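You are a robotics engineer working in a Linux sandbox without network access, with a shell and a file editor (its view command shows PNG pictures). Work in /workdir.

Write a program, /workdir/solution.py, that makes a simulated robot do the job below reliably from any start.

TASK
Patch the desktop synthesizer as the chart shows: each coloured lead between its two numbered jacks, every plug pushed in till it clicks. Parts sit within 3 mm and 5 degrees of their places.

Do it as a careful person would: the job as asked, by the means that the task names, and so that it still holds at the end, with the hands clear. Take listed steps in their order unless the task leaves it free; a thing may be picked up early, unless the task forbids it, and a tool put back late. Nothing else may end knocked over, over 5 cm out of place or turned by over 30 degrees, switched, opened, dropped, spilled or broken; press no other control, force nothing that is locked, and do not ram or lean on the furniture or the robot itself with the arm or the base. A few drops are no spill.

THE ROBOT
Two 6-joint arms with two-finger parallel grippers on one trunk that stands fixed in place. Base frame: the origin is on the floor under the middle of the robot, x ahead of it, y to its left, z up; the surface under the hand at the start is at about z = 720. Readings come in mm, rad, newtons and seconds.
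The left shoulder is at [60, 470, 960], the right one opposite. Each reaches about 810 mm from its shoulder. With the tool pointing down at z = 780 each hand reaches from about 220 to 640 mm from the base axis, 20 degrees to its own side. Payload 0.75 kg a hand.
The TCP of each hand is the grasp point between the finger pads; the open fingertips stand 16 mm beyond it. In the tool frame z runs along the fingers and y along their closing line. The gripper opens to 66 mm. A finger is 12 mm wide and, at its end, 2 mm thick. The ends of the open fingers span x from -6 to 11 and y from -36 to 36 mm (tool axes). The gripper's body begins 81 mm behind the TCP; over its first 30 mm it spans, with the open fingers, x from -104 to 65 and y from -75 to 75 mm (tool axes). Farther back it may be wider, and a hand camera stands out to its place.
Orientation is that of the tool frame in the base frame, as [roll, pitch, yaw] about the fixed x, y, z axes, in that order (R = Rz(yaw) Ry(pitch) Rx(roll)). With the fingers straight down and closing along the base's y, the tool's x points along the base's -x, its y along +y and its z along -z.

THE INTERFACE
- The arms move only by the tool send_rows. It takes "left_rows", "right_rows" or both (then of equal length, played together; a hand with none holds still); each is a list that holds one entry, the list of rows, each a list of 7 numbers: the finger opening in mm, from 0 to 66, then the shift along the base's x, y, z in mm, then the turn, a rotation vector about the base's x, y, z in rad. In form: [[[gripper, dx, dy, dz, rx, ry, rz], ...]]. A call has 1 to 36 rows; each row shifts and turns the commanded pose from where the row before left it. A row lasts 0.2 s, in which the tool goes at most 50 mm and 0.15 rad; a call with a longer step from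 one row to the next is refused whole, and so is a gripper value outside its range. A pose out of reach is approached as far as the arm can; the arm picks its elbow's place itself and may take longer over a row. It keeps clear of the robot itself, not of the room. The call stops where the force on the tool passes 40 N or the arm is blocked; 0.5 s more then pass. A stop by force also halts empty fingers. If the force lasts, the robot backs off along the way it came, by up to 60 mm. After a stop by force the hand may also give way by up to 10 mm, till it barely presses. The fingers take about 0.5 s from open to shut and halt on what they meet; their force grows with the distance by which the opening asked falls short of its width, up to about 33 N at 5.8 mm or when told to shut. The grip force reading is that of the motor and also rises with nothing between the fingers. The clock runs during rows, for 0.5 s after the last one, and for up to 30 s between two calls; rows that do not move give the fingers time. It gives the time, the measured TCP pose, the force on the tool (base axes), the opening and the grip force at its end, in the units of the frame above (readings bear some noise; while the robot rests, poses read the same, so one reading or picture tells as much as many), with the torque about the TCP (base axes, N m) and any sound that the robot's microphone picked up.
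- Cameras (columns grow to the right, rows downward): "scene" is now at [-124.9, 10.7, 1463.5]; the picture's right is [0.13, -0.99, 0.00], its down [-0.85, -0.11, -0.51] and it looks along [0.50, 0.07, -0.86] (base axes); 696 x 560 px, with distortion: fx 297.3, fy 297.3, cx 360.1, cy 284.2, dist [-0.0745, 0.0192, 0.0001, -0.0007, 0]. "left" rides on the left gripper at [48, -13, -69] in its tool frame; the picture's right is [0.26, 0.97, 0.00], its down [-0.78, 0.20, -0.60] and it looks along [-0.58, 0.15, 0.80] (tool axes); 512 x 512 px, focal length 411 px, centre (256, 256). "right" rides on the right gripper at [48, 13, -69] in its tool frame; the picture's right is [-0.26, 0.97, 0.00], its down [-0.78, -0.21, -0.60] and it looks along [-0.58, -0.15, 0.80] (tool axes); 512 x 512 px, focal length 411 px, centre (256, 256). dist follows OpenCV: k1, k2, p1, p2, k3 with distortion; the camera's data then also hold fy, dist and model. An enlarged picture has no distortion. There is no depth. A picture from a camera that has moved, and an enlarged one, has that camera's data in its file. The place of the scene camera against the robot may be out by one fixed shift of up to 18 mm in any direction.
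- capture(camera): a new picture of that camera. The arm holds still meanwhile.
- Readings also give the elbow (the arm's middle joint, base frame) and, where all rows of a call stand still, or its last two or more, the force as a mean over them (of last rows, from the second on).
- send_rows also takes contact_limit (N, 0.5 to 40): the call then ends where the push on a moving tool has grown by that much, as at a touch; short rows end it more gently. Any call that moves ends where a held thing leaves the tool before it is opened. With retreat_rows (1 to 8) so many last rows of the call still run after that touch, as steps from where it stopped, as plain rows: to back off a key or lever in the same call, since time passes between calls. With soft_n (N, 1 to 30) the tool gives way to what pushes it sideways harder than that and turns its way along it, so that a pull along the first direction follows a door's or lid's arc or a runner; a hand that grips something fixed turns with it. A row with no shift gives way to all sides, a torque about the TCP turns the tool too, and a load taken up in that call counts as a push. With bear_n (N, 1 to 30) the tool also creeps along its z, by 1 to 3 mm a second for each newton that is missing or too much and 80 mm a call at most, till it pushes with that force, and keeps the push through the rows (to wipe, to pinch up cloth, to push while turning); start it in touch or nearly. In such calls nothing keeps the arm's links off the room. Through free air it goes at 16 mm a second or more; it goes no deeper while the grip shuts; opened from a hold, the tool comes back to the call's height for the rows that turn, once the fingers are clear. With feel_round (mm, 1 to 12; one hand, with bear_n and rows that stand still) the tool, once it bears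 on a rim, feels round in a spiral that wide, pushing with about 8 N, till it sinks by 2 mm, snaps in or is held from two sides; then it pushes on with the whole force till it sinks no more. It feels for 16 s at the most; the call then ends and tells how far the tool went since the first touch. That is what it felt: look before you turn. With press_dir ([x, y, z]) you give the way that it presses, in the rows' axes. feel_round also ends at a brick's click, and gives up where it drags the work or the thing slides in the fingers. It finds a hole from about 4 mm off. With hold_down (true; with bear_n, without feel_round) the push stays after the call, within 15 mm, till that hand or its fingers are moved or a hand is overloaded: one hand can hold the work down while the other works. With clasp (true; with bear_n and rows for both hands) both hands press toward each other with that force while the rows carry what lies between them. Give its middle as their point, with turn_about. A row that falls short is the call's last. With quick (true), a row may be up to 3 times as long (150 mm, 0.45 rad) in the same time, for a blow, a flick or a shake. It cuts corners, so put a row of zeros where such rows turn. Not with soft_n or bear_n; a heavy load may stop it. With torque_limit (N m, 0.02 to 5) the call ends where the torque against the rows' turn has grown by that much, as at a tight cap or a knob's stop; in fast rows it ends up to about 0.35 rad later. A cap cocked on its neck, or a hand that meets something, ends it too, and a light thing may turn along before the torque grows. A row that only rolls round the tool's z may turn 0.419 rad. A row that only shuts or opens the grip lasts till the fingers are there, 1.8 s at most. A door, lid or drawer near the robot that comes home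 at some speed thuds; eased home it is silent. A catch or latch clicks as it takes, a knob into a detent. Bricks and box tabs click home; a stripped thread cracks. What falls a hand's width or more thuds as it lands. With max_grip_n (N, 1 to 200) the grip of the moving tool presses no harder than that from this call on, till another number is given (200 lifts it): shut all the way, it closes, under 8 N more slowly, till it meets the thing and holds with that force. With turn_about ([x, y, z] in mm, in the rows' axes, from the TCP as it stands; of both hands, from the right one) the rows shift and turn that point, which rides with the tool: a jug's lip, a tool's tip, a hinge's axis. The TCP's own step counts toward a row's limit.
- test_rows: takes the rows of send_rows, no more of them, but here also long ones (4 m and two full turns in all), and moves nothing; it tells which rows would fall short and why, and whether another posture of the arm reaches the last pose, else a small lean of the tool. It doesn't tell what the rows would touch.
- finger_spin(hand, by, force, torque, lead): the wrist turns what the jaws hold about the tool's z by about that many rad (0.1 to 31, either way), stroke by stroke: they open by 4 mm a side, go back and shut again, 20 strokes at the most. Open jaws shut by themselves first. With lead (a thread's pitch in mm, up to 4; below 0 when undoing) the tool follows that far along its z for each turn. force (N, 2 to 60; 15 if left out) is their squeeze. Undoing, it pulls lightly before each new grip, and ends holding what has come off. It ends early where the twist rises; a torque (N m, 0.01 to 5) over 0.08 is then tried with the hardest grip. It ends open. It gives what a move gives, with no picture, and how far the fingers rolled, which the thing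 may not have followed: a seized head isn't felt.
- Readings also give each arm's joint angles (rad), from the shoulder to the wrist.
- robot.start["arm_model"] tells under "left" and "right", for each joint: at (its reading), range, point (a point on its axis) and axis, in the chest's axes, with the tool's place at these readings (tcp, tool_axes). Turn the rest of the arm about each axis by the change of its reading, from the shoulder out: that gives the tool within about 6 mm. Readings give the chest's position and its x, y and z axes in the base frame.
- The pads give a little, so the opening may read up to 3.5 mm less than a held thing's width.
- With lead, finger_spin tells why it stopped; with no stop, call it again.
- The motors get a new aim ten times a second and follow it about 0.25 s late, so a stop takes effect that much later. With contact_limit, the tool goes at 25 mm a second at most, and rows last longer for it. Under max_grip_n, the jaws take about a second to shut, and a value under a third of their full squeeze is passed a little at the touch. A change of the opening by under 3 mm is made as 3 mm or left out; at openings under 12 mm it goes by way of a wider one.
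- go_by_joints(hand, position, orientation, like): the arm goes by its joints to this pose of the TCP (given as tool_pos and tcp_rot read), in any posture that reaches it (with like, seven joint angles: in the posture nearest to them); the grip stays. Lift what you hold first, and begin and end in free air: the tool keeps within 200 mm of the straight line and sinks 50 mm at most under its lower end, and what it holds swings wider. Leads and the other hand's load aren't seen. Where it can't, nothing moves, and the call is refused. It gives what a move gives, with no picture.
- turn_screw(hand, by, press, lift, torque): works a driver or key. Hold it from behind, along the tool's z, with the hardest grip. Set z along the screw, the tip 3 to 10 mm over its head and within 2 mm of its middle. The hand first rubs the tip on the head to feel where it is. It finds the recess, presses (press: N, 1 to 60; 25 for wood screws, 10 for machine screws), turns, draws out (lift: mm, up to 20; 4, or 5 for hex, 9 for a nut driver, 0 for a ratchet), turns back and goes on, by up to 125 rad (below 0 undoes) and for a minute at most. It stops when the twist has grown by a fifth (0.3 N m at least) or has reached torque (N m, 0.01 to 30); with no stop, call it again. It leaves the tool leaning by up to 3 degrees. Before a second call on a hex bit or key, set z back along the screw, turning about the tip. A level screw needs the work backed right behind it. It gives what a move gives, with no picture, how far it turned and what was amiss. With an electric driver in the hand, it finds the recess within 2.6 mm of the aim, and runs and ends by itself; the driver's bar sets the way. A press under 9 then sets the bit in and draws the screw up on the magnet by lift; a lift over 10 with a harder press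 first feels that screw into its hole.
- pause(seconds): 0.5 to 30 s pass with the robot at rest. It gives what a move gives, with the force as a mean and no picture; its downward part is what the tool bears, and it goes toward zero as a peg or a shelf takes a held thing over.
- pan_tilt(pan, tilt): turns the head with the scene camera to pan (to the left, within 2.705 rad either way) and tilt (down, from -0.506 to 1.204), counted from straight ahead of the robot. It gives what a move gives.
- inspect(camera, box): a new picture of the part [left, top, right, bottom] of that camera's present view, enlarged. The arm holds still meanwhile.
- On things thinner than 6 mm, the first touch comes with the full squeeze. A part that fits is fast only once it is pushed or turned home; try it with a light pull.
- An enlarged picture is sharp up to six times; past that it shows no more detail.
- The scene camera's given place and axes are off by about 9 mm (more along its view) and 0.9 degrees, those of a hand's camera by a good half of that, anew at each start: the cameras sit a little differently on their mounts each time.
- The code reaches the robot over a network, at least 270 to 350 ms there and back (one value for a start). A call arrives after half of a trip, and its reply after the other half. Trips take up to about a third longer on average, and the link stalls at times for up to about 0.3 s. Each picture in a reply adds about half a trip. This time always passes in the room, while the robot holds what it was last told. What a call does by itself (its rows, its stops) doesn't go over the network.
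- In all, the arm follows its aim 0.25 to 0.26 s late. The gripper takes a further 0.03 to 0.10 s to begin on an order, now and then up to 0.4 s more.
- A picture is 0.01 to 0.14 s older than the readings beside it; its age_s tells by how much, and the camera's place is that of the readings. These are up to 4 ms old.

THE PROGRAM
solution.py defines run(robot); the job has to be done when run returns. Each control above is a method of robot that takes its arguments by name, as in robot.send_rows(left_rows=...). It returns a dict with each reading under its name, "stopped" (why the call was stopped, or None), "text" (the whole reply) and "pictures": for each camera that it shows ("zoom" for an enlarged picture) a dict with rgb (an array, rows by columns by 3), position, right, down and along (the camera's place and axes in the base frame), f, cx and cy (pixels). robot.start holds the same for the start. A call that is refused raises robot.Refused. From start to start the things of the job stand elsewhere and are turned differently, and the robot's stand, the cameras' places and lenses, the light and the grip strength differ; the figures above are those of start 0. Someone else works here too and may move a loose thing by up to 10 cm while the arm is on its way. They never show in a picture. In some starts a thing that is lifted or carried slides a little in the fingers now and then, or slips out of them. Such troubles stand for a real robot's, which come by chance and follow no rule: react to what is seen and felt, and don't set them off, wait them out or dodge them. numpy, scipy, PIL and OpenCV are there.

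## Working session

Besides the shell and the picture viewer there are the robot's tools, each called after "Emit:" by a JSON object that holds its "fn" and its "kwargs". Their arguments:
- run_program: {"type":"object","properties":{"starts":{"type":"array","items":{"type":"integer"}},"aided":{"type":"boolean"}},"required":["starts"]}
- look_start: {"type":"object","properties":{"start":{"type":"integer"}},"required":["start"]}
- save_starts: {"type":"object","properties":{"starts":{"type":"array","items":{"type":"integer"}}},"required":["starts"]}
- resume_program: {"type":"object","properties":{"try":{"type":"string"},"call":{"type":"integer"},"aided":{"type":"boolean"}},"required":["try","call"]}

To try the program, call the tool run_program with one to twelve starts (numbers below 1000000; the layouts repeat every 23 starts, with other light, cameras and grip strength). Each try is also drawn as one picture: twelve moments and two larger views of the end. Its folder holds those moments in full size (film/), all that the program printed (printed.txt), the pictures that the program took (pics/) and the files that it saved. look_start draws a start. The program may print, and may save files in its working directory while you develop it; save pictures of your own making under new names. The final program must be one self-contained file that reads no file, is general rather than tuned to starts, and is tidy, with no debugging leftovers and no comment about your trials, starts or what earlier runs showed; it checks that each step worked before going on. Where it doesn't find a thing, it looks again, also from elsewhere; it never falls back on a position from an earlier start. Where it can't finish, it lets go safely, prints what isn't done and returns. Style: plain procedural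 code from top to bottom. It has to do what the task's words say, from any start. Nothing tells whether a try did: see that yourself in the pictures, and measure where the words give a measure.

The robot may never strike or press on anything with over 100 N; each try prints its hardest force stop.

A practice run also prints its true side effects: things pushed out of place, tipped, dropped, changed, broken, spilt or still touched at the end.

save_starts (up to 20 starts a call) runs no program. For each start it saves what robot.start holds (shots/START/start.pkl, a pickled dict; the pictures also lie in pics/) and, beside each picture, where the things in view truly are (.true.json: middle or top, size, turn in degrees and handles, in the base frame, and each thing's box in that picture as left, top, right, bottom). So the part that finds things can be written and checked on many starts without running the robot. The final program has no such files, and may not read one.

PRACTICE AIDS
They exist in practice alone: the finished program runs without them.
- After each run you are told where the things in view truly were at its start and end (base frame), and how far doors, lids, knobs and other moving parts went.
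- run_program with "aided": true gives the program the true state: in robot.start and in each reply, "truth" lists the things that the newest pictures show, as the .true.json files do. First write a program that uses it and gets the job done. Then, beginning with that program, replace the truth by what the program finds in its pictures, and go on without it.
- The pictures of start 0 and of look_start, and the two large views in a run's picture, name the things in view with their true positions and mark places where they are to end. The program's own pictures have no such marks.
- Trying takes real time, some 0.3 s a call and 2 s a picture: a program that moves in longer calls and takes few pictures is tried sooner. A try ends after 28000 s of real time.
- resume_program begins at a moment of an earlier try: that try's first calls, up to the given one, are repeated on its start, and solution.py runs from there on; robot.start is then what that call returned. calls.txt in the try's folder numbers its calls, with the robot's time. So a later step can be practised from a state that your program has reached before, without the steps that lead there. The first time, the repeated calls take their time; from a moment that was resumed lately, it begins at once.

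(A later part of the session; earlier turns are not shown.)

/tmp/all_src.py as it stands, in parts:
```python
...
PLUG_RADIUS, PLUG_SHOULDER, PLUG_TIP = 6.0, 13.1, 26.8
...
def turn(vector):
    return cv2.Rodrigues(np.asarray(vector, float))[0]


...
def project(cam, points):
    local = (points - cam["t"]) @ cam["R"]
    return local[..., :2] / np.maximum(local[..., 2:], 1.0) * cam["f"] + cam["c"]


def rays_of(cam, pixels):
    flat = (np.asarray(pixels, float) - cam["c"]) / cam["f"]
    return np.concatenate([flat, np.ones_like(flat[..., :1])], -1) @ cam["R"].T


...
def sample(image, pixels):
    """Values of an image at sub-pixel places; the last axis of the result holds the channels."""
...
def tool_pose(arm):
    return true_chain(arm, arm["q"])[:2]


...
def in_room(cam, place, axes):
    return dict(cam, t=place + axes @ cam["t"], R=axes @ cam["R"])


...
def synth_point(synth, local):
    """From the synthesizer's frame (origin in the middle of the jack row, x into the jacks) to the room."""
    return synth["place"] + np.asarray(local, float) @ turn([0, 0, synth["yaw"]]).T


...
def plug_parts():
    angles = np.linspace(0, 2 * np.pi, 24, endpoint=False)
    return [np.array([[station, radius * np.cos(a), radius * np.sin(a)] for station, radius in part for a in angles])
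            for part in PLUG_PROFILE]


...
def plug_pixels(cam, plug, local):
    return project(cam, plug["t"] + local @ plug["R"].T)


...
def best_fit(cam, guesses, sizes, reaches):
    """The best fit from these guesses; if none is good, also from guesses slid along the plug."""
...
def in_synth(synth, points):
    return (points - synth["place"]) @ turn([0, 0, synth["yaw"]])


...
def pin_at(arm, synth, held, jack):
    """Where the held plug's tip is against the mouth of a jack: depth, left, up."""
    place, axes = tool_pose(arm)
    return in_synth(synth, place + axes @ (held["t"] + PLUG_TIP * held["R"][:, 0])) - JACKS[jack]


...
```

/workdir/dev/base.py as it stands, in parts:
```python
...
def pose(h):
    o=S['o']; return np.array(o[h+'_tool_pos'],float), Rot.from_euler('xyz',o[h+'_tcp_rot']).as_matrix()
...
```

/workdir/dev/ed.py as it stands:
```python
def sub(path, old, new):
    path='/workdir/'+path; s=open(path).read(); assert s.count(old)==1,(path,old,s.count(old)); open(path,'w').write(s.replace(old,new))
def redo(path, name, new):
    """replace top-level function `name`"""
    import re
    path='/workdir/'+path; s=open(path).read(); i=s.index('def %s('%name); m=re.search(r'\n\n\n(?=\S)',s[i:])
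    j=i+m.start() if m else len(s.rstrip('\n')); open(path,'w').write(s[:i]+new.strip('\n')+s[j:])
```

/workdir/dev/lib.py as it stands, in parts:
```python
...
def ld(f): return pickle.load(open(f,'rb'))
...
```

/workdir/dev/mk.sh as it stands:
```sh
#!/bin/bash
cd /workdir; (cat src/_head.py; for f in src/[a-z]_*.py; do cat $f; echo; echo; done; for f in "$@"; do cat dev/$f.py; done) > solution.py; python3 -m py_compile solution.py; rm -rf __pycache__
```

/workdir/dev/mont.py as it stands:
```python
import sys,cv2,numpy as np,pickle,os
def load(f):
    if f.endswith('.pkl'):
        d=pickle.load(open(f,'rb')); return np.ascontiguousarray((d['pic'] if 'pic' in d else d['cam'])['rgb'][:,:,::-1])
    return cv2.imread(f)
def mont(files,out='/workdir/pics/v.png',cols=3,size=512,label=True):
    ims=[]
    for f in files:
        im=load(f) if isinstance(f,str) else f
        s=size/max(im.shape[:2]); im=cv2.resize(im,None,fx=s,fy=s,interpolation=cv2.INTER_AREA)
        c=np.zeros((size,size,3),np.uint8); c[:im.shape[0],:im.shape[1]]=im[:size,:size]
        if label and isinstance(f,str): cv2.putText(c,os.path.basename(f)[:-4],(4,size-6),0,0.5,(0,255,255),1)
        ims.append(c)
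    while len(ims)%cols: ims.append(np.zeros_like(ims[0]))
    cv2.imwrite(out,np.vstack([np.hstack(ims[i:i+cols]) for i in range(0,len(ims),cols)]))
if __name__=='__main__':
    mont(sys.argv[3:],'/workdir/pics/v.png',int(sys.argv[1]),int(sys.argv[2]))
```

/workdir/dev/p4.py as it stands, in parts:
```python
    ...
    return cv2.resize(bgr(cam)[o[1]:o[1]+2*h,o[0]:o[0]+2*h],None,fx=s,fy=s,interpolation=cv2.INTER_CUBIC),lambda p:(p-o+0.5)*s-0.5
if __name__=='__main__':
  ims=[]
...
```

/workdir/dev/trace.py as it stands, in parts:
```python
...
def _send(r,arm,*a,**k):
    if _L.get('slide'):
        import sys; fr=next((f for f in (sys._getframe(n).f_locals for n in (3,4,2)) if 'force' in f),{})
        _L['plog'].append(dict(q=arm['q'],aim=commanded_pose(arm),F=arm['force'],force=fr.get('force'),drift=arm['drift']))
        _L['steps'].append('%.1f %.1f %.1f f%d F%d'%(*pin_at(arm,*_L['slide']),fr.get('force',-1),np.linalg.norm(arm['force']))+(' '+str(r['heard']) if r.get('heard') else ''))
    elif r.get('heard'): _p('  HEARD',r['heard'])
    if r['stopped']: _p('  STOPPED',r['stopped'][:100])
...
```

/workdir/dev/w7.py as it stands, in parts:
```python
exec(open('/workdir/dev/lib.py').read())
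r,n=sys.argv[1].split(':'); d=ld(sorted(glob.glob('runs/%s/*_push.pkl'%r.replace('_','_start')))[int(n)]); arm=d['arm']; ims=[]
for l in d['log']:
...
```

View /workdir/pics/v.png

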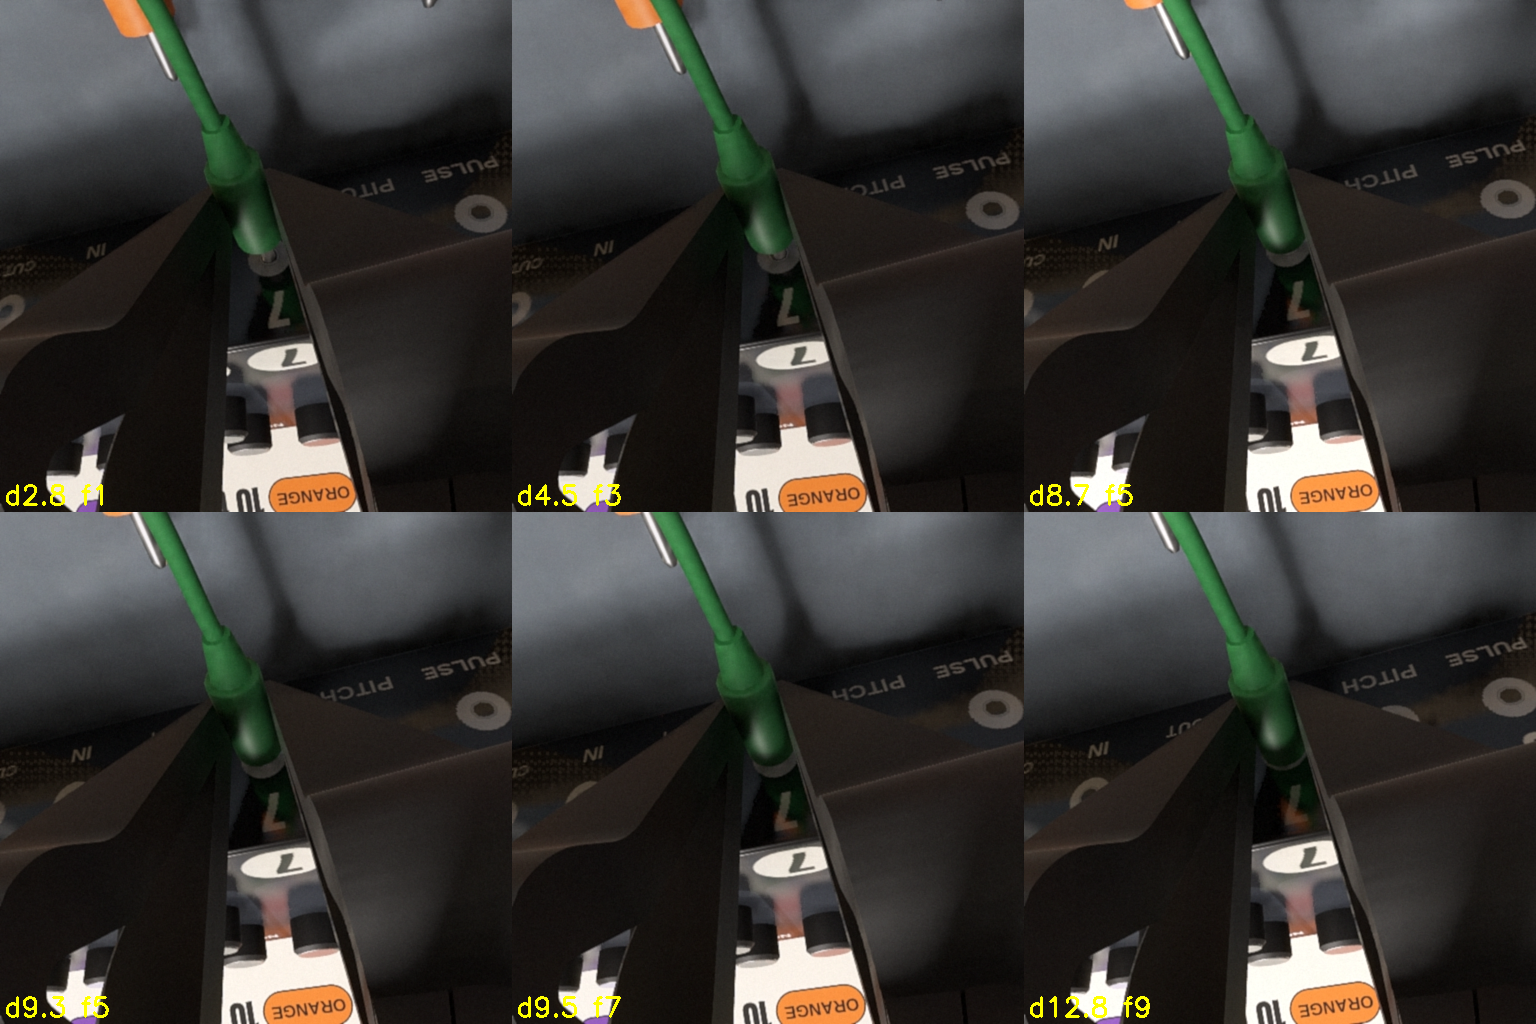

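```bash
cd /workdir && cat > dev/w8.py <<'E'
exec(open('/workdir/dev/lib.py').read())
def grey(c): return cv2.cvtColor(c['rgb'],cv2.COLOR_RGB2GRAY)
def norm(c):
    g=np.log(grey(c).astype(np.float32)+15); g=g-cv2.GaussianBlur(g,(0,0),6); return np.clip(128+g*200,0,255).astype(np.uint8)
def world(cam,s,px):
    o=in_synth(s,cam['t']); r=rays_of(cam,px)@turn([0,0,s['yaw']]); P=np.full((len(px),3),np.nan); kind=np.full(len(px),-1)
    for k,(ax,val,ok) in enumerate([(2,-30,lambda p:p[:,0]<-3),(0,0,lambda p:(p[:,2]>-28)&(p[:,2]<20)),(2,24.7,lambda p:(p[:,0]>2)&(p[:,0]<23)),(0,165,lambda p:p[:,2]>-30)]):
        p=o+r*((val-o[ax])/r[:,ax])[:,None]; m=ok(p)&(kind<0)
        if k==3: q=o+r*((100-o[0])/r[:,0])[:,None]; m&=q[:,2]>58
        P[m]=p[m]; kind[m]=k
    return P,kind
def ana(f,show=True):
    d=ld(f); arm=d['arm']; s=d['synth']; L=[l for l in d['log'][:-1] if 'cam' in l]; held=d['held']
    if len(L)<3: return
    arm['q']=L[0]['q']; c0=in_room(L[0]['cam'],*tool_pose(arm)); mask=np.full((512,512),255,np.uint8)
    for sh in c0['fingers']+[plug_pixels(L[0]['cam'],held,np.vstack(plug_parts()+[[[-80,0,0]]]))]: cv2.fillConvexPoly(mask,cv2.convexHull(sh.astype(np.int32)),0)
    mask=cv2.erode(mask,np.ones((23,23)))
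    px=cv2.goodFeaturesToTrack(norm(c0),120,0.06,6,mask=mask,blockSize=5)[:,0]; P,kind=world(c0,s,px); m=kind>0; px,P,kind=px[m],synth_point(s,P[m]),kind[m]
    if show: print(f[5:],arm['hand'],d['jack']+1,d['result'],'e%.2f'%arm['q'][2],np.bincount(kind))
    cur=px.copy(); ok=np.ones(len(px),bool); prev=norm(c0); ch=np.zeros(9); Rs=turn([0,0,s['yaw']]); h=held; out=[]
    for l in L:
        arm['q']=l['q']; pose=tool_pose(arm); c=in_room(l['cam'],*pose); im=norm(c)
        nx,st,_=cv2.calcOpticalFlowPyrLK(prev,im,cur,None,winSize=(15,15),maxLevel=2); bk,_,_=cv2.calcOpticalFlowPyrLK(im,prev,nx,None,winSize=(15,15),maxLevel=2)
        ok&=(st[:,0]>0)&(np.linalg.norm(bk-cur,axis=1)<0.5)&(sample(mask,nx)[:,0]>0); cur=nx; prev=im
        tip=pose[0]+pose[1]@(held['t']+PLUG_TIP*held['R'][:,0])
        def mis(x):
            R=turn(x[3:6]); cc=dict(c,t=tip+x[:3]+R@(c['t']-tip),R=R@c['R'])
            Q=P+np.where(kind[:,None]<3,np.array([x[6],x[7],0]),0)
            return np.r_[(project(cc,Q)-cur)[ok].ravel()/0.3,x/[3,3,3,.03,.03,.03,3,1,1]]
        ch=least_squares(mis,ch,loss='cauchy',x_scale=[1,1,1,.01,.01,.01,1,1,1]).x
        h,sh=best_fit(l['cam'],[h],np.array([1,.5,1,.01,.04,.01]),(1.5,.8,.4,.25))
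        a=pose[1]@held['R'][:,0]@Rs; dh=pose[1]@(h['t']-held['t'])@Rs; da=pose[1]@(h['R'][:,0]-held['R'][:,0])@Rs
        row=np.r_[l['force'] or 0,pin_at(arm,s,held,d['jack']),np.degrees(a[1:]),ch[:3]@Rs,np.degrees(ch[3:6]@Rs),ch[6],dh,np.degrees(da[1:])]; out.append(row)
        if show: print('f%4.0f read %5.1f %4.1f %4.1f yaw %4.1f pit %4.1f | flex %4.1f %4.1f %4.1f rot %4.1f %4.1f %4.1f | slide %4.1f | inhand %4.1f %4.1f %4.1f yaw %4.1f pit %4.1f'%tuple(row),'n%d'%ok.sum(),'F',l['F'].round())
    return np.array(out)
if __name__=='__main__':
  for a in sys.argv[1:]:
    r,n=a.split(':'); ana(sorted(glob.glob('runs/%s/*_push.pkl'%r.replace('_','_start')))[int(n)])
E
python3 dev/w8.py 031_209:0 031_209:1 031_209:4 031_216:3 031_227:2
```

```text
031_start209/017_push.pkl right 7 home e1.28 [ 0 80  4]
f   1 read   2.8 -0.3  0.1 yaw -0.1 pit  0.0 | flex  0.0 -0.0  0.0 rot -0.0 -0.0  0.0 | slide -0.0 | inhand -0.6  0.1  0.7 yaw -0.3 pit -1.2 n84 F [-6. -8.  4.]
f   1 read   3.7  0.2 -0.2 yaw -0.1 pit -0.1 | flex -0.0 -0.0  0.0 rot -0.0 -0.0  0.0 | slide  0.0 | inhand -0.6  0.1  0.6 yaw -0.6 pit -1.9 n75 F [ -9. -11.   4.]
f   3 read   4.5  0.1 -0.1 yaw -0.1 pit -0.2 | flex -0.0 -0.0  0.0 rot -0.0  0.0  0.0 | slide  0.0 | inhand -0.9  0.1  0.8 yaw -0.8 pit -2.2 n69 F [-8. -6.  1.]
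f   5 read   8.7 -0.0 -0.0 yaw -0.1 pit  0.3 | flex -0.0 -0.0 -0.0 rot -0.0  0.0  0.0 | slide  0.0 | inhand -0.9  0.1  0.8 yaw -0.7 pit -2.4 n47 F [-1.  7. -1.]
f   3 read   9.0  0.2 -0.4 yaw -0.2 pit  0.1 | flex -0.0 -0.0 -0.0 rot -0.0  0.0  0.0 | slide  0.0 | inhand -0.7  0.0  0.6 yaw -0.8 pit -1.5 n47 F [2. 8. 1.]
f   5 read   9.3  0.3 -0.4 yaw  0.4 pit -0.0 | flex -0.0 -0.0 -0.0 rot -0.0  0.0  0.0 | slide  0.0 | inhand -0.8  0.1  0.7 yaw -0.9 pit -1.4 n43 F [-3.  4.  1.]
f   7 read   9.5  0.2 -0.2 yaw  0.3 pit -0.0 | flex -0.0 -0.0 -0.0 rot -0.0  0.0  0.0 | slide  0.0 | inhand -0.6  0.1  0.6 yaw -0.5 pit -1.2 n43 F [-10.  -5.  -1.]
f   9 read  12.9  0.0 -0.4 yaw  0.0 pit  0.2 | flex -0.0 -0.0  0.0 rot -0.0  0.0  0.0 | slide -0.0 | inhand -0.6  0.1  0.5 yaw -0.4 pit -1.2 n34 F [-8.  3. -4.]
031_start209/025_push.pkl right 12 stuck e1.86 [ 0 49  9]
f   1 read   2.4  0.2  0.3 yaw -0.1 pit -0.2 | flex  0.0  0.0  0.0 rot  0.0  0.0  0.0 | slide  0.0 | inhand -0.2  0.0  0.4 yaw -0.3 pit -1.3 n58 F [-8. -7.  3.]
f   2 read   2.9  0.4  0.3 yaw -0.0 pit -0.2 | flex -0.1 -0.0  0.1 rot  0.0  0.1  0.0 | slide  0.1 | inhand -1.0  0.1  1.1 yaw -1.0 pit -3.8 n58 F [-10.  -7.   3.]
f   4 read   3.8  0.2  0.3 yaw -0.1 pit -0.1 | flex  0.0  0.1  0.0 rot -0.1  0.1 -0.1 | slide -0.0 | inhand -1.3  0.2  1.4 yaw -1.2 pit -4.3 n57 F [-8. -2.  4.]
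f   6 read   4.6  0.3  0.2 yaw  0.3 pit -0.1 | flex -0.1  0.0  0.1 rot -0.1 -0.0 -0.1 | slide  0.1 | inhand -1.1  0.1  0.8 yaw -1.3 pit -5.5 n55 F [-13.  -5.   3.]
f   8 read   6.5  0.3  0.2 yaw  0.3 pit  0.2 | flex -0.0 -0.2  0.2 rot -0.1  0.1 -0.1 | slide  0.0 | inhand -0.9  0.1  0.2 yaw -1.0 pit -6.1 n47 F [-12.  -5.   2.]
f   8 read   7.6  0.1  0.3 yaw  0.2 pit  0.2 | flex -0.1 -0.0 -0.1 rot -0.0  0.1  0.0 | slide  0.1 | inhand -0.6  0.1  0.6 yaw -0.7 pit -2.6 n45 F [-15.  -6.   2.]
f  10 read   8.0  0.1  0.3 yaw -0.1 pit -0.0 | flex -0.1 -0.0 -0.1 rot -0.0  0.2  0.0 | slide  0.1 | inhand -0.2  0.1  0.7 yaw  0.1 pit -0.3 n45 F [-18.  -9.   3.]
f  11 read   8.7  0.3  0.1 yaw -0.0 pit -0.1 | flex -0.2 -0.1  0.0 rot -0.0  0.2 -0.1 | slide  0.2 | inhand -0.4  0.0  0.5 yaw -0.5 pit -1.9 n45 F [-17.  -3.   4.]
f  12 read   9.2  0.3  0.1 yaw -0.3 pit -0.1 | flex -0.2 -0.1  0.1 rot -0.1  0.2 -0.1 | slide  0.2 | inhand -0.0 -0.1  0.2 yaw -0.4 pit -1.4 n45 F [-16.  -1.   5.]
f  14 read   9.4  0.2  0.0 yaw -0.0 pit -0.1 | flex -0.3 -0.1  0.2 rot -0.2  0.2 -0.2 | slide  0.3 | inhand -0.1  0.0  0.2 yaw -0.2 pit -1.4 n45 F [-18.  -2.   4.]
f  16 read  10.2  0.3  0.1 yaw -0.3 pit  0.1 | flex -0.3 -0.1  0.2 rot -0.1  0.2 -0.2 | slide  0.3 | inhand -0.6  0.1  0.7 yaw -0.7 pit -2.9 n42 F [-18.  -1.   4.]
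f  17 read  10.6  0.3  0.1 yaw -0.2 pit  0.2 | flex -0.3 -0.1  0.1 rot -0.1  0.2 -0.0 | slide  0.3 | inhand -0.5  0.1  0.5 yaw -0.3 pit -2.0 n42 F [-21.  -4.   1.]
f  18 read  10.9  0.2 -0.0 yaw  0.7 pit  0.2 | flex -0.3 -0.1  0.3 rot -0.1  0.2 -0.3 | slide  0.3 | inhand -1.0  0.2  1.0 yaw -0.6 pit -3.4 n39 F [-23.  -2.   2.]
f  20 read  12.2  0.2  0.2 yaw  0.8 pit  0.2 | flex -0.1 -0.2  0.2 rot -0.1  0.5 -0.5 | slide  0.1 | inhand -0.5  0.4  1.2 yaw  0.6 pit  0.5 n34 F [-28.  -8.   0.]
f  20 read  13.7  0.2  0.2 yaw  0.3 pit  0.2 | flex -0.5 -0.3  0.2 rot -0.2  0.7 -0.5 | slide  0.5 | inhand -0.6  0.3  1.1 yaw  0.4 pit -0.4 n31 F [-27.  -7.   0.]
f  18 read  13.7  0.2  0.2 yaw -0.1 pit -0.2 | flex -0.4 -0.3  0.1 rot -0.1  0.6 -0.2 | slide  0.4 | inhand -0.4  0.3  0.9 yaw  0.3 pit -0.6 n31 F [-26.  -8.  -2.]
f  21 read  14.0  0.2  0.1 yaw -0.4 pit -0.3 | flex -0.3 -0.3  0.1 rot -0.1  0.6 -0.2 | slide  0.3 | inhand -0.6  0.1  0.9 yaw -0.1 pit -1.0 n31 F [-29.  -8.   3.]
f  23 read  15.1  0.0  0.3 yaw -0.2 pit -0.1 | flex -0.7 -0.1 -0.0 rot -0.1  0.8 -0.5 | slide  0.7 | inhand -0.7  0.1  0.7 yaw -0.0 pit -1.5 n31 F [-26.  -2.   1.]
f  23 read  15.3  0.0  0.2 yaw -0.2 pit -0.1 | flex -0.8 -0.2  0.0 rot -0.1  0.9 -0.5 | slide  0.8 | inhand -0.5  0.1  0.6 yaw  0.1 pit -1.2 n31 F [-29.  -5.   2.]
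f  25 read  15.5  0.3  0.2 yaw  0.2 pit -0.1 | flex -0.9 -0.2  0.1 rot -0.1  0.7 -0.5 | slide  0.9 | inhand -0.7  0.2  0.7 yaw -0.1 pit -1.1 n31 F [-28.  -1.   0.]
f  28 read  39.1 -7.5  6.3 yaw  0.4 pit  2.0 | flex -25.1  6.2 -2.6 rot -0.4 -2.8 -3.7 | slide  0.4 | inhand  0.6  0.4  2.0 yaw  2.0 pit -1.3 n12 F [-11.   5. -11.]
031_start209/047_push.pkl right 6 stuck e1.17 [ 0 59  5  1]
f   2 read   2.5  0.2 -0.5 yaw  0.1 pit -0.1 | flex  0.0  0.0  0.0 rot  0.0  0.0  0.0 | slide  0.0 | inhand -1.1  0.2  1.3 yaw -0.9 pit -3.6 n65 F [-11. -14.   2.]
f   2 read   2.8  0.4 -0.7 yaw  0.1 pit -0.2 | flex  0.3 -0.0  0.1 rot -0.0 -0.1 -0.0 | slide  0.4 | inhand -2.1  0.4  2.2 yaw -0.9 pit -4.7 n65 F [-11. -14.   2.]
f   4 read   3.2  0.3 -0.4 yaw -0.0 pit -0.1 | flex  0.1  0.1 -0.1 rot  0.0  0.0  0.1 | slide  0.1 | inhand -2.2  0.4  2.3 yaw -1.0 pit -5.0 n64 F [-11.  -9.   2.]
f   7 read   6.8  0.1 -0.5 yaw  0.2 pit  0.1 | flex -0.4  0.2 -0.3 rot -0.0  0.1  0.1 | slide -0.4 | inhand -1.3  0.2  1.3 yaw -0.8 pit -3.4 n56 F [-2.  5. -3.]
f   5 read   7.5  0.2 -0.7 yaw  0.1 pit  0.2 | flex -0.3  1.0 -0.1 rot  0.0  0.2 -0.0 | slide -0.4 | inhand -1.2  0.1  0.3 yaw -1.2 pit -7.1 n53 F [-3.  3.  1.]
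f   7 read   7.6  0.2 -0.7 yaw  0.2 pit -0.1 | flex -0.1  0.6 -0.1 rot -0.0  0.0  0.0 | slide -0.1 | inhand -0.2  0.0  0.3 yaw -0.5 pit -1.9 n53 F [-7.  2. -0.]
f   9 read   8.3  0.3 -0.7 yaw -0.0 pit -0.1 | flex -0.2  1.2 -0.1 rot -0.0 -0.0  0.1 | slide -0.1 | inhand  0.3 -0.1 -0.3 yaw -0.4 pit -0.4 n51 F [-12.  -4.  -0.]
f  10 read   8.5  0.2 -0.4 yaw -0.1 pit -0.1 | flex -0.6  1.6 -0.3 rot -0.0  0.0  0.0 | slide -0.4 | inhand  0.9 -0.3 -0.8 yaw -0.3 pit  0.8 n51 F [-14.  -6.   0.]
f  13 read   9.2  0.4 -0.8 yaw -0.1 pit  0.1 | flex -0.4  1.4 -0.0 rot -0.1  0.1  0.1 | slide -0.2 | inhand  0.2 -0.1 -0.2 yaw -0.2 pit -0.6 n50 F [-16.  -5.  -2.]
f  13 read   9.7  0.4 -0.6 yaw -0.3 pit  0.1 | flex -0.6  2.4 -0.3 rot -0.0  0.1  0.0 | slide -0.4 | inhand  0.2 -0.1 -0.2 yaw -0.4 pit -0.7 n50 F [-10.   7.   0.]
f  15 read  10.0  0.4 -0.6 yaw  0.2 pit  0.2 | flex -0.7  0.6 -0.2 rot -0.0  0.2  0.1 | slide -0.2 | inhand -0.4  0.1  0.4 yaw -0.5 pit -1.6 n50 F [-14.   1.  -1.]
f  17 read  10.4  0.5 -0.4 yaw  0.5 pit  0.2 | flex -0.3 -0.5 -0.4 rot -0.1 -0.2  0.1 | slide  0.4 | inhand -0.8  0.1  0.8 yaw -0.6 pit -2.3 n50 F [-22.  -7.   1.]
f  19 read  12.5  0.4  0.6 yaw -0.3 pit  0.4 | flex -0.3  1.4 -1.2 rot -0.2 -1.1 -0.1 | slide -0.1 | inhand -0.9  0.2  0.8 yaw -0.6 pit -2.1 n38 F [-18.  -0.   1.]
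f  17 read  15.0  0.3  0.8 yaw  0.0 pit  0.6 | flex -0.7  0.1 -1.4 rot -0.2 -1.2  0.1 | slide  0.5 | inhand -0.8  0.3  0.7 yaw -0.1 pit -2.3 n34 F [-17.   2.   1.]
f  15 read  15.2  0.5  0.2 yaw  0.0 pit  0.2 | flex -0.8  1.4 -0.9 rot -0.2 -0.8 -0.0 | slide  0.4 | inhand -0.8  0.3  0.8 yaw  0.1 pit -1.5 n34 F [-16.   2.   1.]
f  17 read  15.4  0.5  0.2 yaw  0.2 pit -0.0 | flex -0.9  0.9 -0.9 rot -0.2 -0.7  0.1 | slide  0.4 | inhand -0.8  0.3  0.9 yaw  0.2 pit -2.1 n34 F [-25.  -8.   2.]
f  20 read  15.5  0.3  0.4 yaw  0.1 pit -0.1 | flex -1.0  0.9 -1.1 rot -0.2 -1.0  0.2 | slide  0.4 | inhand -0.8  0.3  0.9 yaw  0.1 pit -2.7 n34 F [-21.  -3.   2.]
f  22 read  15.8  0.4  0.6 yaw  0.2 pit -0.0 | flex -1.1  1.0 -1.2 rot -0.3 -1.1  0.0 | slide  0.5 | inhand -0.8  0.3  1.1 yaw  0.1 pit -2.0 n34 F [-26. -10.   2.]
f  25 read  17.4  0.6  0.9 yaw  0.1 pit  0.0 | flex -1.3  0.7 -1.4 rot -0.3 -1.5  0.0 | slide  0.7 | inhand -1.9  0.2  1.0 yaw -0.1 pit -1.5 n33 F [-17.   3.   1.]
f  23 read  17.9  0.7  1.0 yaw  0.0 pit  0.2 | flex -1.4  0.7 -1.5 rot -0.4 -1.5  0.1 | slide  0.8 | inhand -2.2  0.1  1.0 yaw -0.3 pit -1.3 n33 F [-17.   4.   2.]
031_start216/041_push.pkl right 6 stuck e1.12 [ 0 51 10  1]
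f   0 read   1.1  0.6  0.6 yaw  0.2 pit  0.5 | flex -0.0 -0.0  0.0 rot -0.0  0.0 -0.0 | slide -0.0 | inhand  0.1  0.1 -0.2 yaw -0.0 pit  0.0 n62 F [-12. -12.   3.]
f   0 read   2.2  0.7 -0.0 yaw  0.3 pit -0.0 | flex -0.0  0.0  0.0 rot -0.0  0.0  0.0 | slide -0.0 | inhand  0.2  0.1 -0.2 yaw -0.2 pit  0.4 n57 F [-12. -13.   2.]
f   2 read   3.0  0.6 -0.2 yaw  0.2 pit -0.1 | flex -0.0  0.0  0.0 rot -0.0  0.0  0.0 | slide  0.0 | inhand  0.2  0.2 -0.3 yaw  0.3 pit -0.3 n51 F [-15. -13.   2.]
f   4 read   4.7  0.7 -0.5 yaw -0.2 pit  0.1 | flex -0.0  0.0  0.0 rot -0.0  0.0  0.0 | slide  0.0 | inhand -0.0  0.2 -0.2 yaw  0.5 pit -0.5 n49 F [0. 6. 1.]
f   4 read   5.0  0.9 -1.0 yaw  0.4 pit -0.3 | flex -0.0  0.0  0.0 rot -0.0  0.0  0.0 | slide  0.0 | inhand  0.3  0.2 -0.4 yaw -0.4 pit  2.3 n46 F [-5.  2.  0.]
f   7 read   7.0  0.4 -0.3 yaw  0.4 pit  0.2 | flex -0.0  0.0  0.0 rot  0.0  0.0  0.0 | slide -0.0 | inhand  0.3  0.1  0.1 yaw  0.1 pit  1.5 n37 F [-11.  -3.  -1.]
f   7 read   8.3  0.2  0.4 yaw  0.1 pit  0.1 | flex -0.0  0.0  0.0 rot  0.0  0.0  0.0 | slide  0.0 | inhand -0.0  0.1 -0.2 yaw  0.7 pit -1.9 n36 F [-6.  3. -1.]
f   7 read   8.9  0.5  0.2 yaw  0.1 pit -0.1 | flex -0.0  0.0  0.0 rot  0.0  0.0  0.0 | slide  0.0 | inhand -0.1  0.1 -0.2 yaw  0.7 pit -1.3 n34 F [-1.  8. -1.]
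f   8 read   9.0  0.6 -0.1 yaw  0.4 pit -0.2 | flex -0.0  0.0  0.0 rot  0.0  0.0  0.0 | slide  0.0 | inhand -0.1  0.2 -0.1 yaw  0.6 pit -0.7 n34 F [-3.  6. -0.]
f  10 read   9.7  0.3  0.1 yaw -0.2 pit -0.1 | flex -0.0  0.0  0.0 rot  0.0  0.0  0.0 | slide  0.0 | inhand -0.1  0.1 -0.3 yaw  0.7 pit -2.2 n34 F [-11.  -0.  -2.]
f  11 read  10.0  0.5 -0.1 yaw  0.3 pit -0.2 | flex -0.0  0.0  0.0 rot  0.0  0.0  0.0 | slide  0.0 | inhand -0.8 -0.1  0.3 yaw  0.9 pit -3.2 n34 F [-14.  -3.  -2.]
f  13 read  10.6 -0.0  0.2 yaw -0.1 pit -0.1 | flex -0.0  0.0  0.0 rot -0.0  0.0  0.0 | slide  0.0 | inhand -0.9 -0.0  0.2 yaw  1.4 pit -3.8 n33 F [-12.   1.  -2.]
f  15 read  11.4  0.3  0.2 yaw  0.3 pit  0.1 | flex -0.0  0.0  0.0 rot  0.0  0.0  0.0 | slide  0.0 | inhand -1.5 -0.2  0.5 yaw  1.7 pit -4.8 n32 F [-15.   0.  -2.]
f  15 read  11.7  0.3  0.0 yaw  0.2 pit -0.2 | flex -0.0  0.0  0.0 rot  0.0  0.0  0.0 | slide  0.0 | inhand -1.4 -0.1  0.3 yaw  1.4 pit -4.1 n32 F [-17.  -0.   0.]
f  17 read  11.7  0.4  0.0 yaw  0.1 pit -0.3 | flex -0.0  0.0  0.0 rot  0.0  0.0  0.0 | slide  0.0 | inhand -1.5 -0.1  0.5 yaw  1.5 pit -4.4 n32 F [-18.  -2.  -0.]
f  20 read  12.4  0.4 -0.1 yaw -0.3 pit -0.1 | flex -0.0  0.0  0.0 rot  0.0  0.0  0.0 | slide  0.0 | inhand -2.3 -0.3  0.8 yaw  1.7 pit -5.0 n32 F [-11.   3.  -2.]
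f  21 read  12.9  0.5 -0.1 yaw -0.0 pit  0.1 | flex -0.0  0.0  0.0 rot  0.0  0.0  0.0 | slide  0.0 | inhand -2.5 -0.2  0.8 yaw  1.8 pit -5.4 n32 F [-21.  -6.  -3.]
f  23 read  13.1  0.6 -0.2 yaw  0.1 pit -0.1 | flex -0.4 -0.2  0.8 rot -0.1 -0.0  0.0 | slide  0.4 | inhand -2.6 -0.2  0.7 yaw  1.8 pit -5.0 n32 F [-18.  -2.  -2.]
f  25 read  13.3  0.6 -0.3 yaw  0.2 pit -0.2 | flex -0.4 -0.1  0.8 rot -0.1 -0.1 -0.0 | slide  0.4 | inhand -2.7 -0.2  0.7 yaw  1.7 pit -4.7 n32 F [-20.  -4.  -4.]
f  28 read  14.1  0.2 -0.1 yaw -0.3 pit -0.1 | flex -0.5 -0.0  0.8 rot -0.1 -0.0 -0.1 | slide  0.5 | inhand -3.6 -0.3  0.8 yaw  1.8 pit -5.2 n30 F [-27. -13.  -5.]
f  28 read  14.2  0.3 -0.1 yaw -0.2 pit -0.1 | flex -0.5 -0.1  0.8 rot -0.2  0.1 -0.1 | slide  0.5 | inhand -3.6 -0.3  0.8 yaw  2.0 pit -5.6 n30 F [-23.  -6.  -3.]
031_start227/033_push.pkl right 7 stuck e1.13 [ 0 46 12  2]
f   0 read   1.5  0.5  0.2 yaw  0.2 pit -0.3 | flex  0.0  0.0  0.0 rot -0.0  0.0  0.0 | slide  0.0 | inhand  0.4  0.1 -0.5 yaw -0.4 pit  1.0 n60 F [-13. -13.   4.]
f   0 read   2.1  0.9 -0.0 yaw  0.2 pit -0.7 | flex -0.0  0.0  0.0 rot -0.0  0.0  0.0 | slide  0.0 | inhand -0.0 -0.0  0.0 yaw -0.8 pit  0.4 n58 F [-18. -17.   7.]
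f   2 read   3.7  1.0  0.2 yaw  0.0 pit -0.1 | flex -0.0  0.0  0.0 rot -0.0  0.0  0.0 | slide  0.0 | inhand -0.1 -0.0  0.1 yaw -0.7 pit -0.3 n56 F [-8. -6.  3.]
f   3 read   4.7  1.2 -0.8 yaw  0.3 pit  0.0 | flex -0.0  0.0  0.0 rot -0.0  0.0  0.0 | slide  0.0 | inhand -0.4 -0.0 -0.1 yaw -0.9 pit -0.8 n54 F [ 3.  8. -0.]
f   5 read   5.7  1.3 -0.5 yaw  0.4 pit  0.2 | flex -0.0  0.0  0.0 rot  0.0  0.0  0.0 | slide  0.0 | inhand -0.5 -0.2  0.2 yaw -1.1 pit -0.5 n52 F [ 3.  9. -2.]
f   6 read   6.1  0.9 -0.5 yaw  0.4 pit  0.0 | flex -0.0  0.0  0.0 rot  0.0  0.0  0.0 | slide  0.0 | inhand -0.2 -0.2  0.7 yaw -2.0 pit  3.7 n51 F [-4.  5. -3.]
f   9 read   7.1  0.5 -0.5 yaw -0.0 pit -0.0 | flex -0.0  0.0  0.0 rot  0.0  0.0  0.0 | slide  0.0 | inhand -0.0 -0.1  0.1 yaw -1.5 pit  2.0 n51 F [ 0. 10. -4.]
f  10 read   7.4  0.2 -0.4 yaw  0.3 pit  0.2 | flex -0.0  0.0 -0.0 rot  0.0  0.0  0.0 | slide  0.0 | inhand -0.2 -0.1  0.2 yaw -0.7 pit  0.7 n51 F [-13.  -2.  -3.]
f  13 read   8.4 -0.3 -0.1 yaw -0.0 pit  0.2 | flex -0.0  0.0 -0.0 rot  0.0  0.0  0.0 | slide  0.0 | inhand -0.5 -0.1  0.4 yaw  0.2 pit -0.7 n51 F [-12.   2.  -4.]
f  13 read   9.0 -0.2  0.2 yaw -0.2 pit  0.2 | flex -0.0  0.0  0.0 rot  0.0  0.0  0.0 | slide  0.0 | inhand -0.3  0.0  0.2 yaw  0.5 pit -0.6 n51 F [-1. 13. -4.]
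f  14 read   9.1 -0.4  0.2 yaw  0.2 pit  0.2 | flex -0.0  0.0  0.0 rot  0.0  0.0  0.0 | slide  0.0 | inhand -0.3  0.0  0.3 yaw  0.5 pit -0.6 n51 F [-18.  -2.  -4.]
f  17 read   9.0 -0.4  0.3 yaw  0.2 pit -0.2 | flex -0.0  0.0  0.0 rot  0.0  0.0  0.0 | slide  0.0 | inhand -0.4 -0.0  0.4 yaw  0.5 pit -1.0 n51 F [-21.  -4.  -4.]
f  20 read   9.7 -0.3  0.6 yaw  0.1 pit -0.2 | flex -0.0  0.0  0.0 rot  0.0  0.0  0.0 | slide  0.0 | inhand -0.6 -0.1  0.5 yaw  0.9 pit -2.0 n51 F [-8.  6. -5.]
f  21 read   9.8 -0.3  0.5 yaw -0.1 pit -0.3 | flex -0.0  0.0  0.0 rot  0.0  0.0  0.0 | slide  0.0 | inhand -0.6 -0.0  0.4 yaw  0.8 pit -1.3 n51 F [-13.   2.  -6.]
f  23 read  10.2 -0.5  0.8 yaw -0.4 pit -0.1 | flex -0.0  0.0  0.0 rot  0.0  0.0  0.0 | slide  0.0 | inhand -0.7 -0.1  0.5 yaw  1.1 pit -2.6 n51 F [-15.  -2.  -5.]
f  25 read  10.1 -0.4  0.6 yaw -0.1 pit -0.0 | flex -0.0  0.0  0.0 rot  0.0  0.0  0.0 | slide  0.0 | inhand -0.6 -0.0  0.4 yaw  0.8 pit -2.2 n51 F [-16.  -0.  -5.]
f  28 read  10.3 -0.2  0.8 yaw  0.0 pit  0.1 | flex -0.0  0.0  0.0 rot  0.0  0.0  0.0 | slide  0.0 | inhand -0.8 -0.1  0.5 yaw  0.7 pit -2.8 n51 F [-14.   3.  -6.]
```

```bash
cd /workdir && python3 - <<'E'
exec(open('/workdir/dev/ed.py').read())
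sub('dev/trace.py',"force=fr.get('force'),drift=arm['drift']))","force=fr.get('force'),drift=arm['drift'],truth=r.get('truth'),heard=r.get('heard'),T=r.get(arm['hand']+'_ft_torque'),w=arm['width'],t=r.get('time_s')))")
E
cat > dev/hard.py <<'E'


_fj=find_job
def find_job(robot):
    job=_fj(robot); job['chart']={j:c for j,c in job['chart'].items() if c in ('green','red')}; return job
_fo=fit_one
def fit_one(job,arms,c,p,j,ij):
    _fo(job,arms,c,p,j,ij)
    if job['tries'][j]>=3: job['tries'][j]=7
E
dev/mk.sh hard trace
```

```text
(no output)
```

Emit:
{"fn": "run_program", "kwargs": {"starts": [209,216,227], "aided": true}}

```text
start 209: the program ran to its end; ended at 364 s after 246 calls; force stops 0; side effects: none; picture: runs/032_start209/film.png
truly, at the start (base frame, mm): yellow synth plug middle [354.0, 322.0, 754.0], turned -90.0 degrees; yellow synth plug middle [354.0, 258.0, 754.0], turned -90.0 degrees; red synth plug middle [354.0, 82.0, 754.0], turned -90.0 degrees; red synth plug middle [354.0, 18.0, 754.0], turned -90.0 degrees; blue synth plug middle [354.0, 202.0, 754.0], turned -90.0 degrees; blue synth plug middle [354.0, 138.0, 754.0], turned -90.0 degrees; green synth plug middle [354.0, -158.0, 754.0], turned -90.0 degrees; green synth plug middle [354.0, -222.0, 754.0], turned -90.0 degrees; orange synth plug middle [354.0, -38.0, 754.0], turned -90.0 degrees; orange synth plug middle [354.0, -102.0, 754.0], turned -90.0 degrees; purple synth plug middle [354.0, -398.0, 754.0], turned -90.0 degrees; purple synth plug middle [354.0, -462.0, 754.0], turned -90.0 degrees; white synth plug middle [354.0, -278.0, 754.0], turned -90.0 degrees; white synth plug middle [354.0, -342.0, 754.0], turned -90.0 degrees; red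 synth lead middle [269.0, 50.0, 751.0]; blue synth lead middle [269.0, 170.0, 751.0]
truly, at the end (base frame, mm): yellow synth plug middle [354.0, 322.0, 754.0], turned -90.0 degrees; yellow synth plug middle [354.0, 258.0, 754.0], turned -90.0 degrees; red synth plug middle [422.0, 87.0, 778.0], turned -92.0 degrees; red synth plug middle [418.0, 2.0, 778.0], turned -90.0 degrees; blue synth plug middle [354.0, 202.0, 754.0], turned -90.0 degrees; blue synth plug middle [354.0, 138.0, 754.0], turned -90.0 degrees; green synth plug middle [419.0, -25.0, 778.0], turned -91.0 degrees; green synth plug middle [415.0, -165.0, 778.0], turned -92.0 degrees; orange synth plug middle [354.0, -38.0, 754.0], turned -90.0 degrees; orange synth plug middle [354.0, -102.0, 754.0], turned -90.0 degrees; purple synth plug middle [354.0, -398.0, 754.0], turned -90.0 degrees; purple synth plug middle [354.0, -462.0, 754.0], turned -90.0 degrees; white synth plug middle [354.0, -278.0, 754.0], turned -90.0 degrees; white synth plug middle [354.0, -342.0, 754.0], turned -90.0 degrees; purple synth lead middle [269.0, -430.0, 751.0]; white synth lead middle [270.0, -310.0, 751.0]
All leads are patched and every plug has clicked home.

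start 216: the program ran to its end; ended at 345 s after 249 calls; force stops 0; side effects: none; picture: runs/032_start216/film.png
truly, at the start (base frame, mm): yellow synth plug middle [454.0, 322.0, 754.0], turned -90.0 degrees; yellow synth plug middle [454.0, 258.0, 754.0], turned -90.0 degrees; red synth plug middle [454.0, 82.0, 754.0], turned -90.0 degrees; red synth plug middle [454.0, 18.0, 754.0], turned -90.0 degrees; blue synth plug middle [454.0, 202.0, 754.0], turned -90.0 degrees; blue synth plug middle [454.0, 138.0, 754.0], turned -90.0 degrees; green synth plug middle [454.0, -158.0, 754.0], turned -90.0 degrees; green synth plug middle [454.0, -222.0, 754.0], turned -90.0 degrees; orange synth plug middle [454.0, -38.0, 754.0], turned -90.0 degrees; orange synth plug middle [454.0, -102.0, 754.0], turned -90.0 degrees; purple synth plug middle [454.0, -398.0, 754.0], turned -90.0 degrees; purple synth plug middle [454.0, -462.0, 754.0], turned -90.0 degrees; white synth plug middle [454.0, -278.0, 754.0], turned -90.0 degrees; white synth plug middle [454.0, -342.0, 754.0], turned -90.0 degrees; green synth lead middle [370.0, -190.0, 751.0]; orange synth lead middle [369.0, -70.0, 751.0]
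truly, at the end (base frame, mm): yellow synth plug middle [454.0, 322.0, 754.0], turned -90.0 degrees; yellow synth plug middle [454.0, 258.0, 754.0], turned -90.0 degrees; red synth plug middle [511.0, 84.0, 778.0], turned -90.0 degrees; red synth plug middle [512.0, 0.0, 778.0], turned -92.0 degrees; blue synth plug middle [454.0, 202.0, 754.0], turned -90.0 degrees; blue synth plug middle [454.0, 138.0, 754.0], turned -90.0 degrees; green synth plug middle [511.0, -28.0, 778.0], turned -89.0 degrees; green synth plug middle [511.0, -168.0, 778.0], turned -90.0 degrees; orange synth plug middle [454.0, -38.0, 754.0], turned -90.0 degrees; orange synth plug middle [454.0, -102.0, 754.0], turned -90.0 degrees; purple synth plug middle [454.0, -398.0, 754.0], turned -90.0 degrees; purple synth plug middle [454.0, -462.0, 754.0], turned -90.0 degrees; white synth plug middle [454.0, -278.0, 754.0], turned -90.0 degrees; white synth plug middle [454.0, -342.0, 754.0], turned -90.0 degrees; purple synth lead middle [369.0, -430.0, 751.0]; white synth lead middle [370.0, -310.0, 751.0]
All leads are patched and every plug has clicked home.

start 227: the program ran to its end; ended at 310 s after 211 calls; force stops 0; side effects: none; picture: runs/032_start227/film.png
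truly, at the start (base frame, mm): yellow synth plug middle [454.0, 372.0, 754.0], turned -90.0 degrees; yellow synth plug middle [454.0, 308.0, 754.0], turned -90.0 degrees; red synth plug middle [454.0, 132.0, 754.0], turned -90.0 degrees; red synth plug middle [454.0, 68.0, 754.0], turned -90.0 degrees; blue synth plug middle [454.0, 252.0, 754.0], turned -90.0 degrees; blue synth plug middle [454.0, 188.0, 754.0], turned -90.0 degrees; green synth plug middle [454.0, -108.0, 754.0], turned -90.0 degrees; green synth plug middle [454.0, -172.0, 754.0], turned -90.0 degrees; orange synth plug middle [454.0, 12.0, 754.0], turned -90.0 degrees; orange synth plug middle [454.0, -52.0, 754.0], turned -90.0 degrees; purple synth plug middle [454.0, -348.0, 754.0], turned -90.0 degrees; purple synth plug middle [454.0, -412.0, 754.0], turned -90.0 degrees; white synth plug middle [454.0, -228.0, 754.0], turned -90.0 degrees; white synth plug middle [454.0, -292.0, 754.0], turned -90.0 degrees; green synth lead middle [370.0, -140.0, 751.0]; red synth lead middle [369.0, 100.0, 751.0]
truly, at the end (base frame, mm): yellow synth plug middle [454.0, 372.0, 754.0], turned -90.0 degrees; yellow synth plug middle [454.0, 308.0, 754.0], turned -90.0 degrees; red synth plug middle [511.0, 134.0, 778.0], turned -90.0 degrees; red synth plug middle [512.0, 50.0, 778.0], turned -90.0 degrees; blue synth plug middle [454.0, 252.0, 754.0], turned -90.0 degrees; blue synth plug middle [454.0, 188.0, 754.0], turned -90.0 degrees; green synth plug middle [511.0, 22.0, 778.0], turned -89.0 degrees; green synth plug middle [512.0, -118.0, 778.0], turned -90.0 degrees; orange synth plug middle [454.0, 12.0, 754.0], turned -90.0 degrees; orange synth plug middle [454.0, -52.0, 754.0], turned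 -90.0 degrees; purple synth plug middle [454.0, -348.0, 754.0], turned -90.0 degrees; purple synth plug middle [454.0, -412.0, 754.0], turned -90.0 degrees; white synth plug middle [454.0, -228.0, 754.0], turned -90.0 degrees; white synth plug middle [454.0, -292.0, 754.0], turned -90.0 degrees; purple synth lead middle [369.0, -380.0, 751.0]; yellow synth lead middle [369.0, 340.0, 751.0]
All leads are patched and every plug has clicked home.
```

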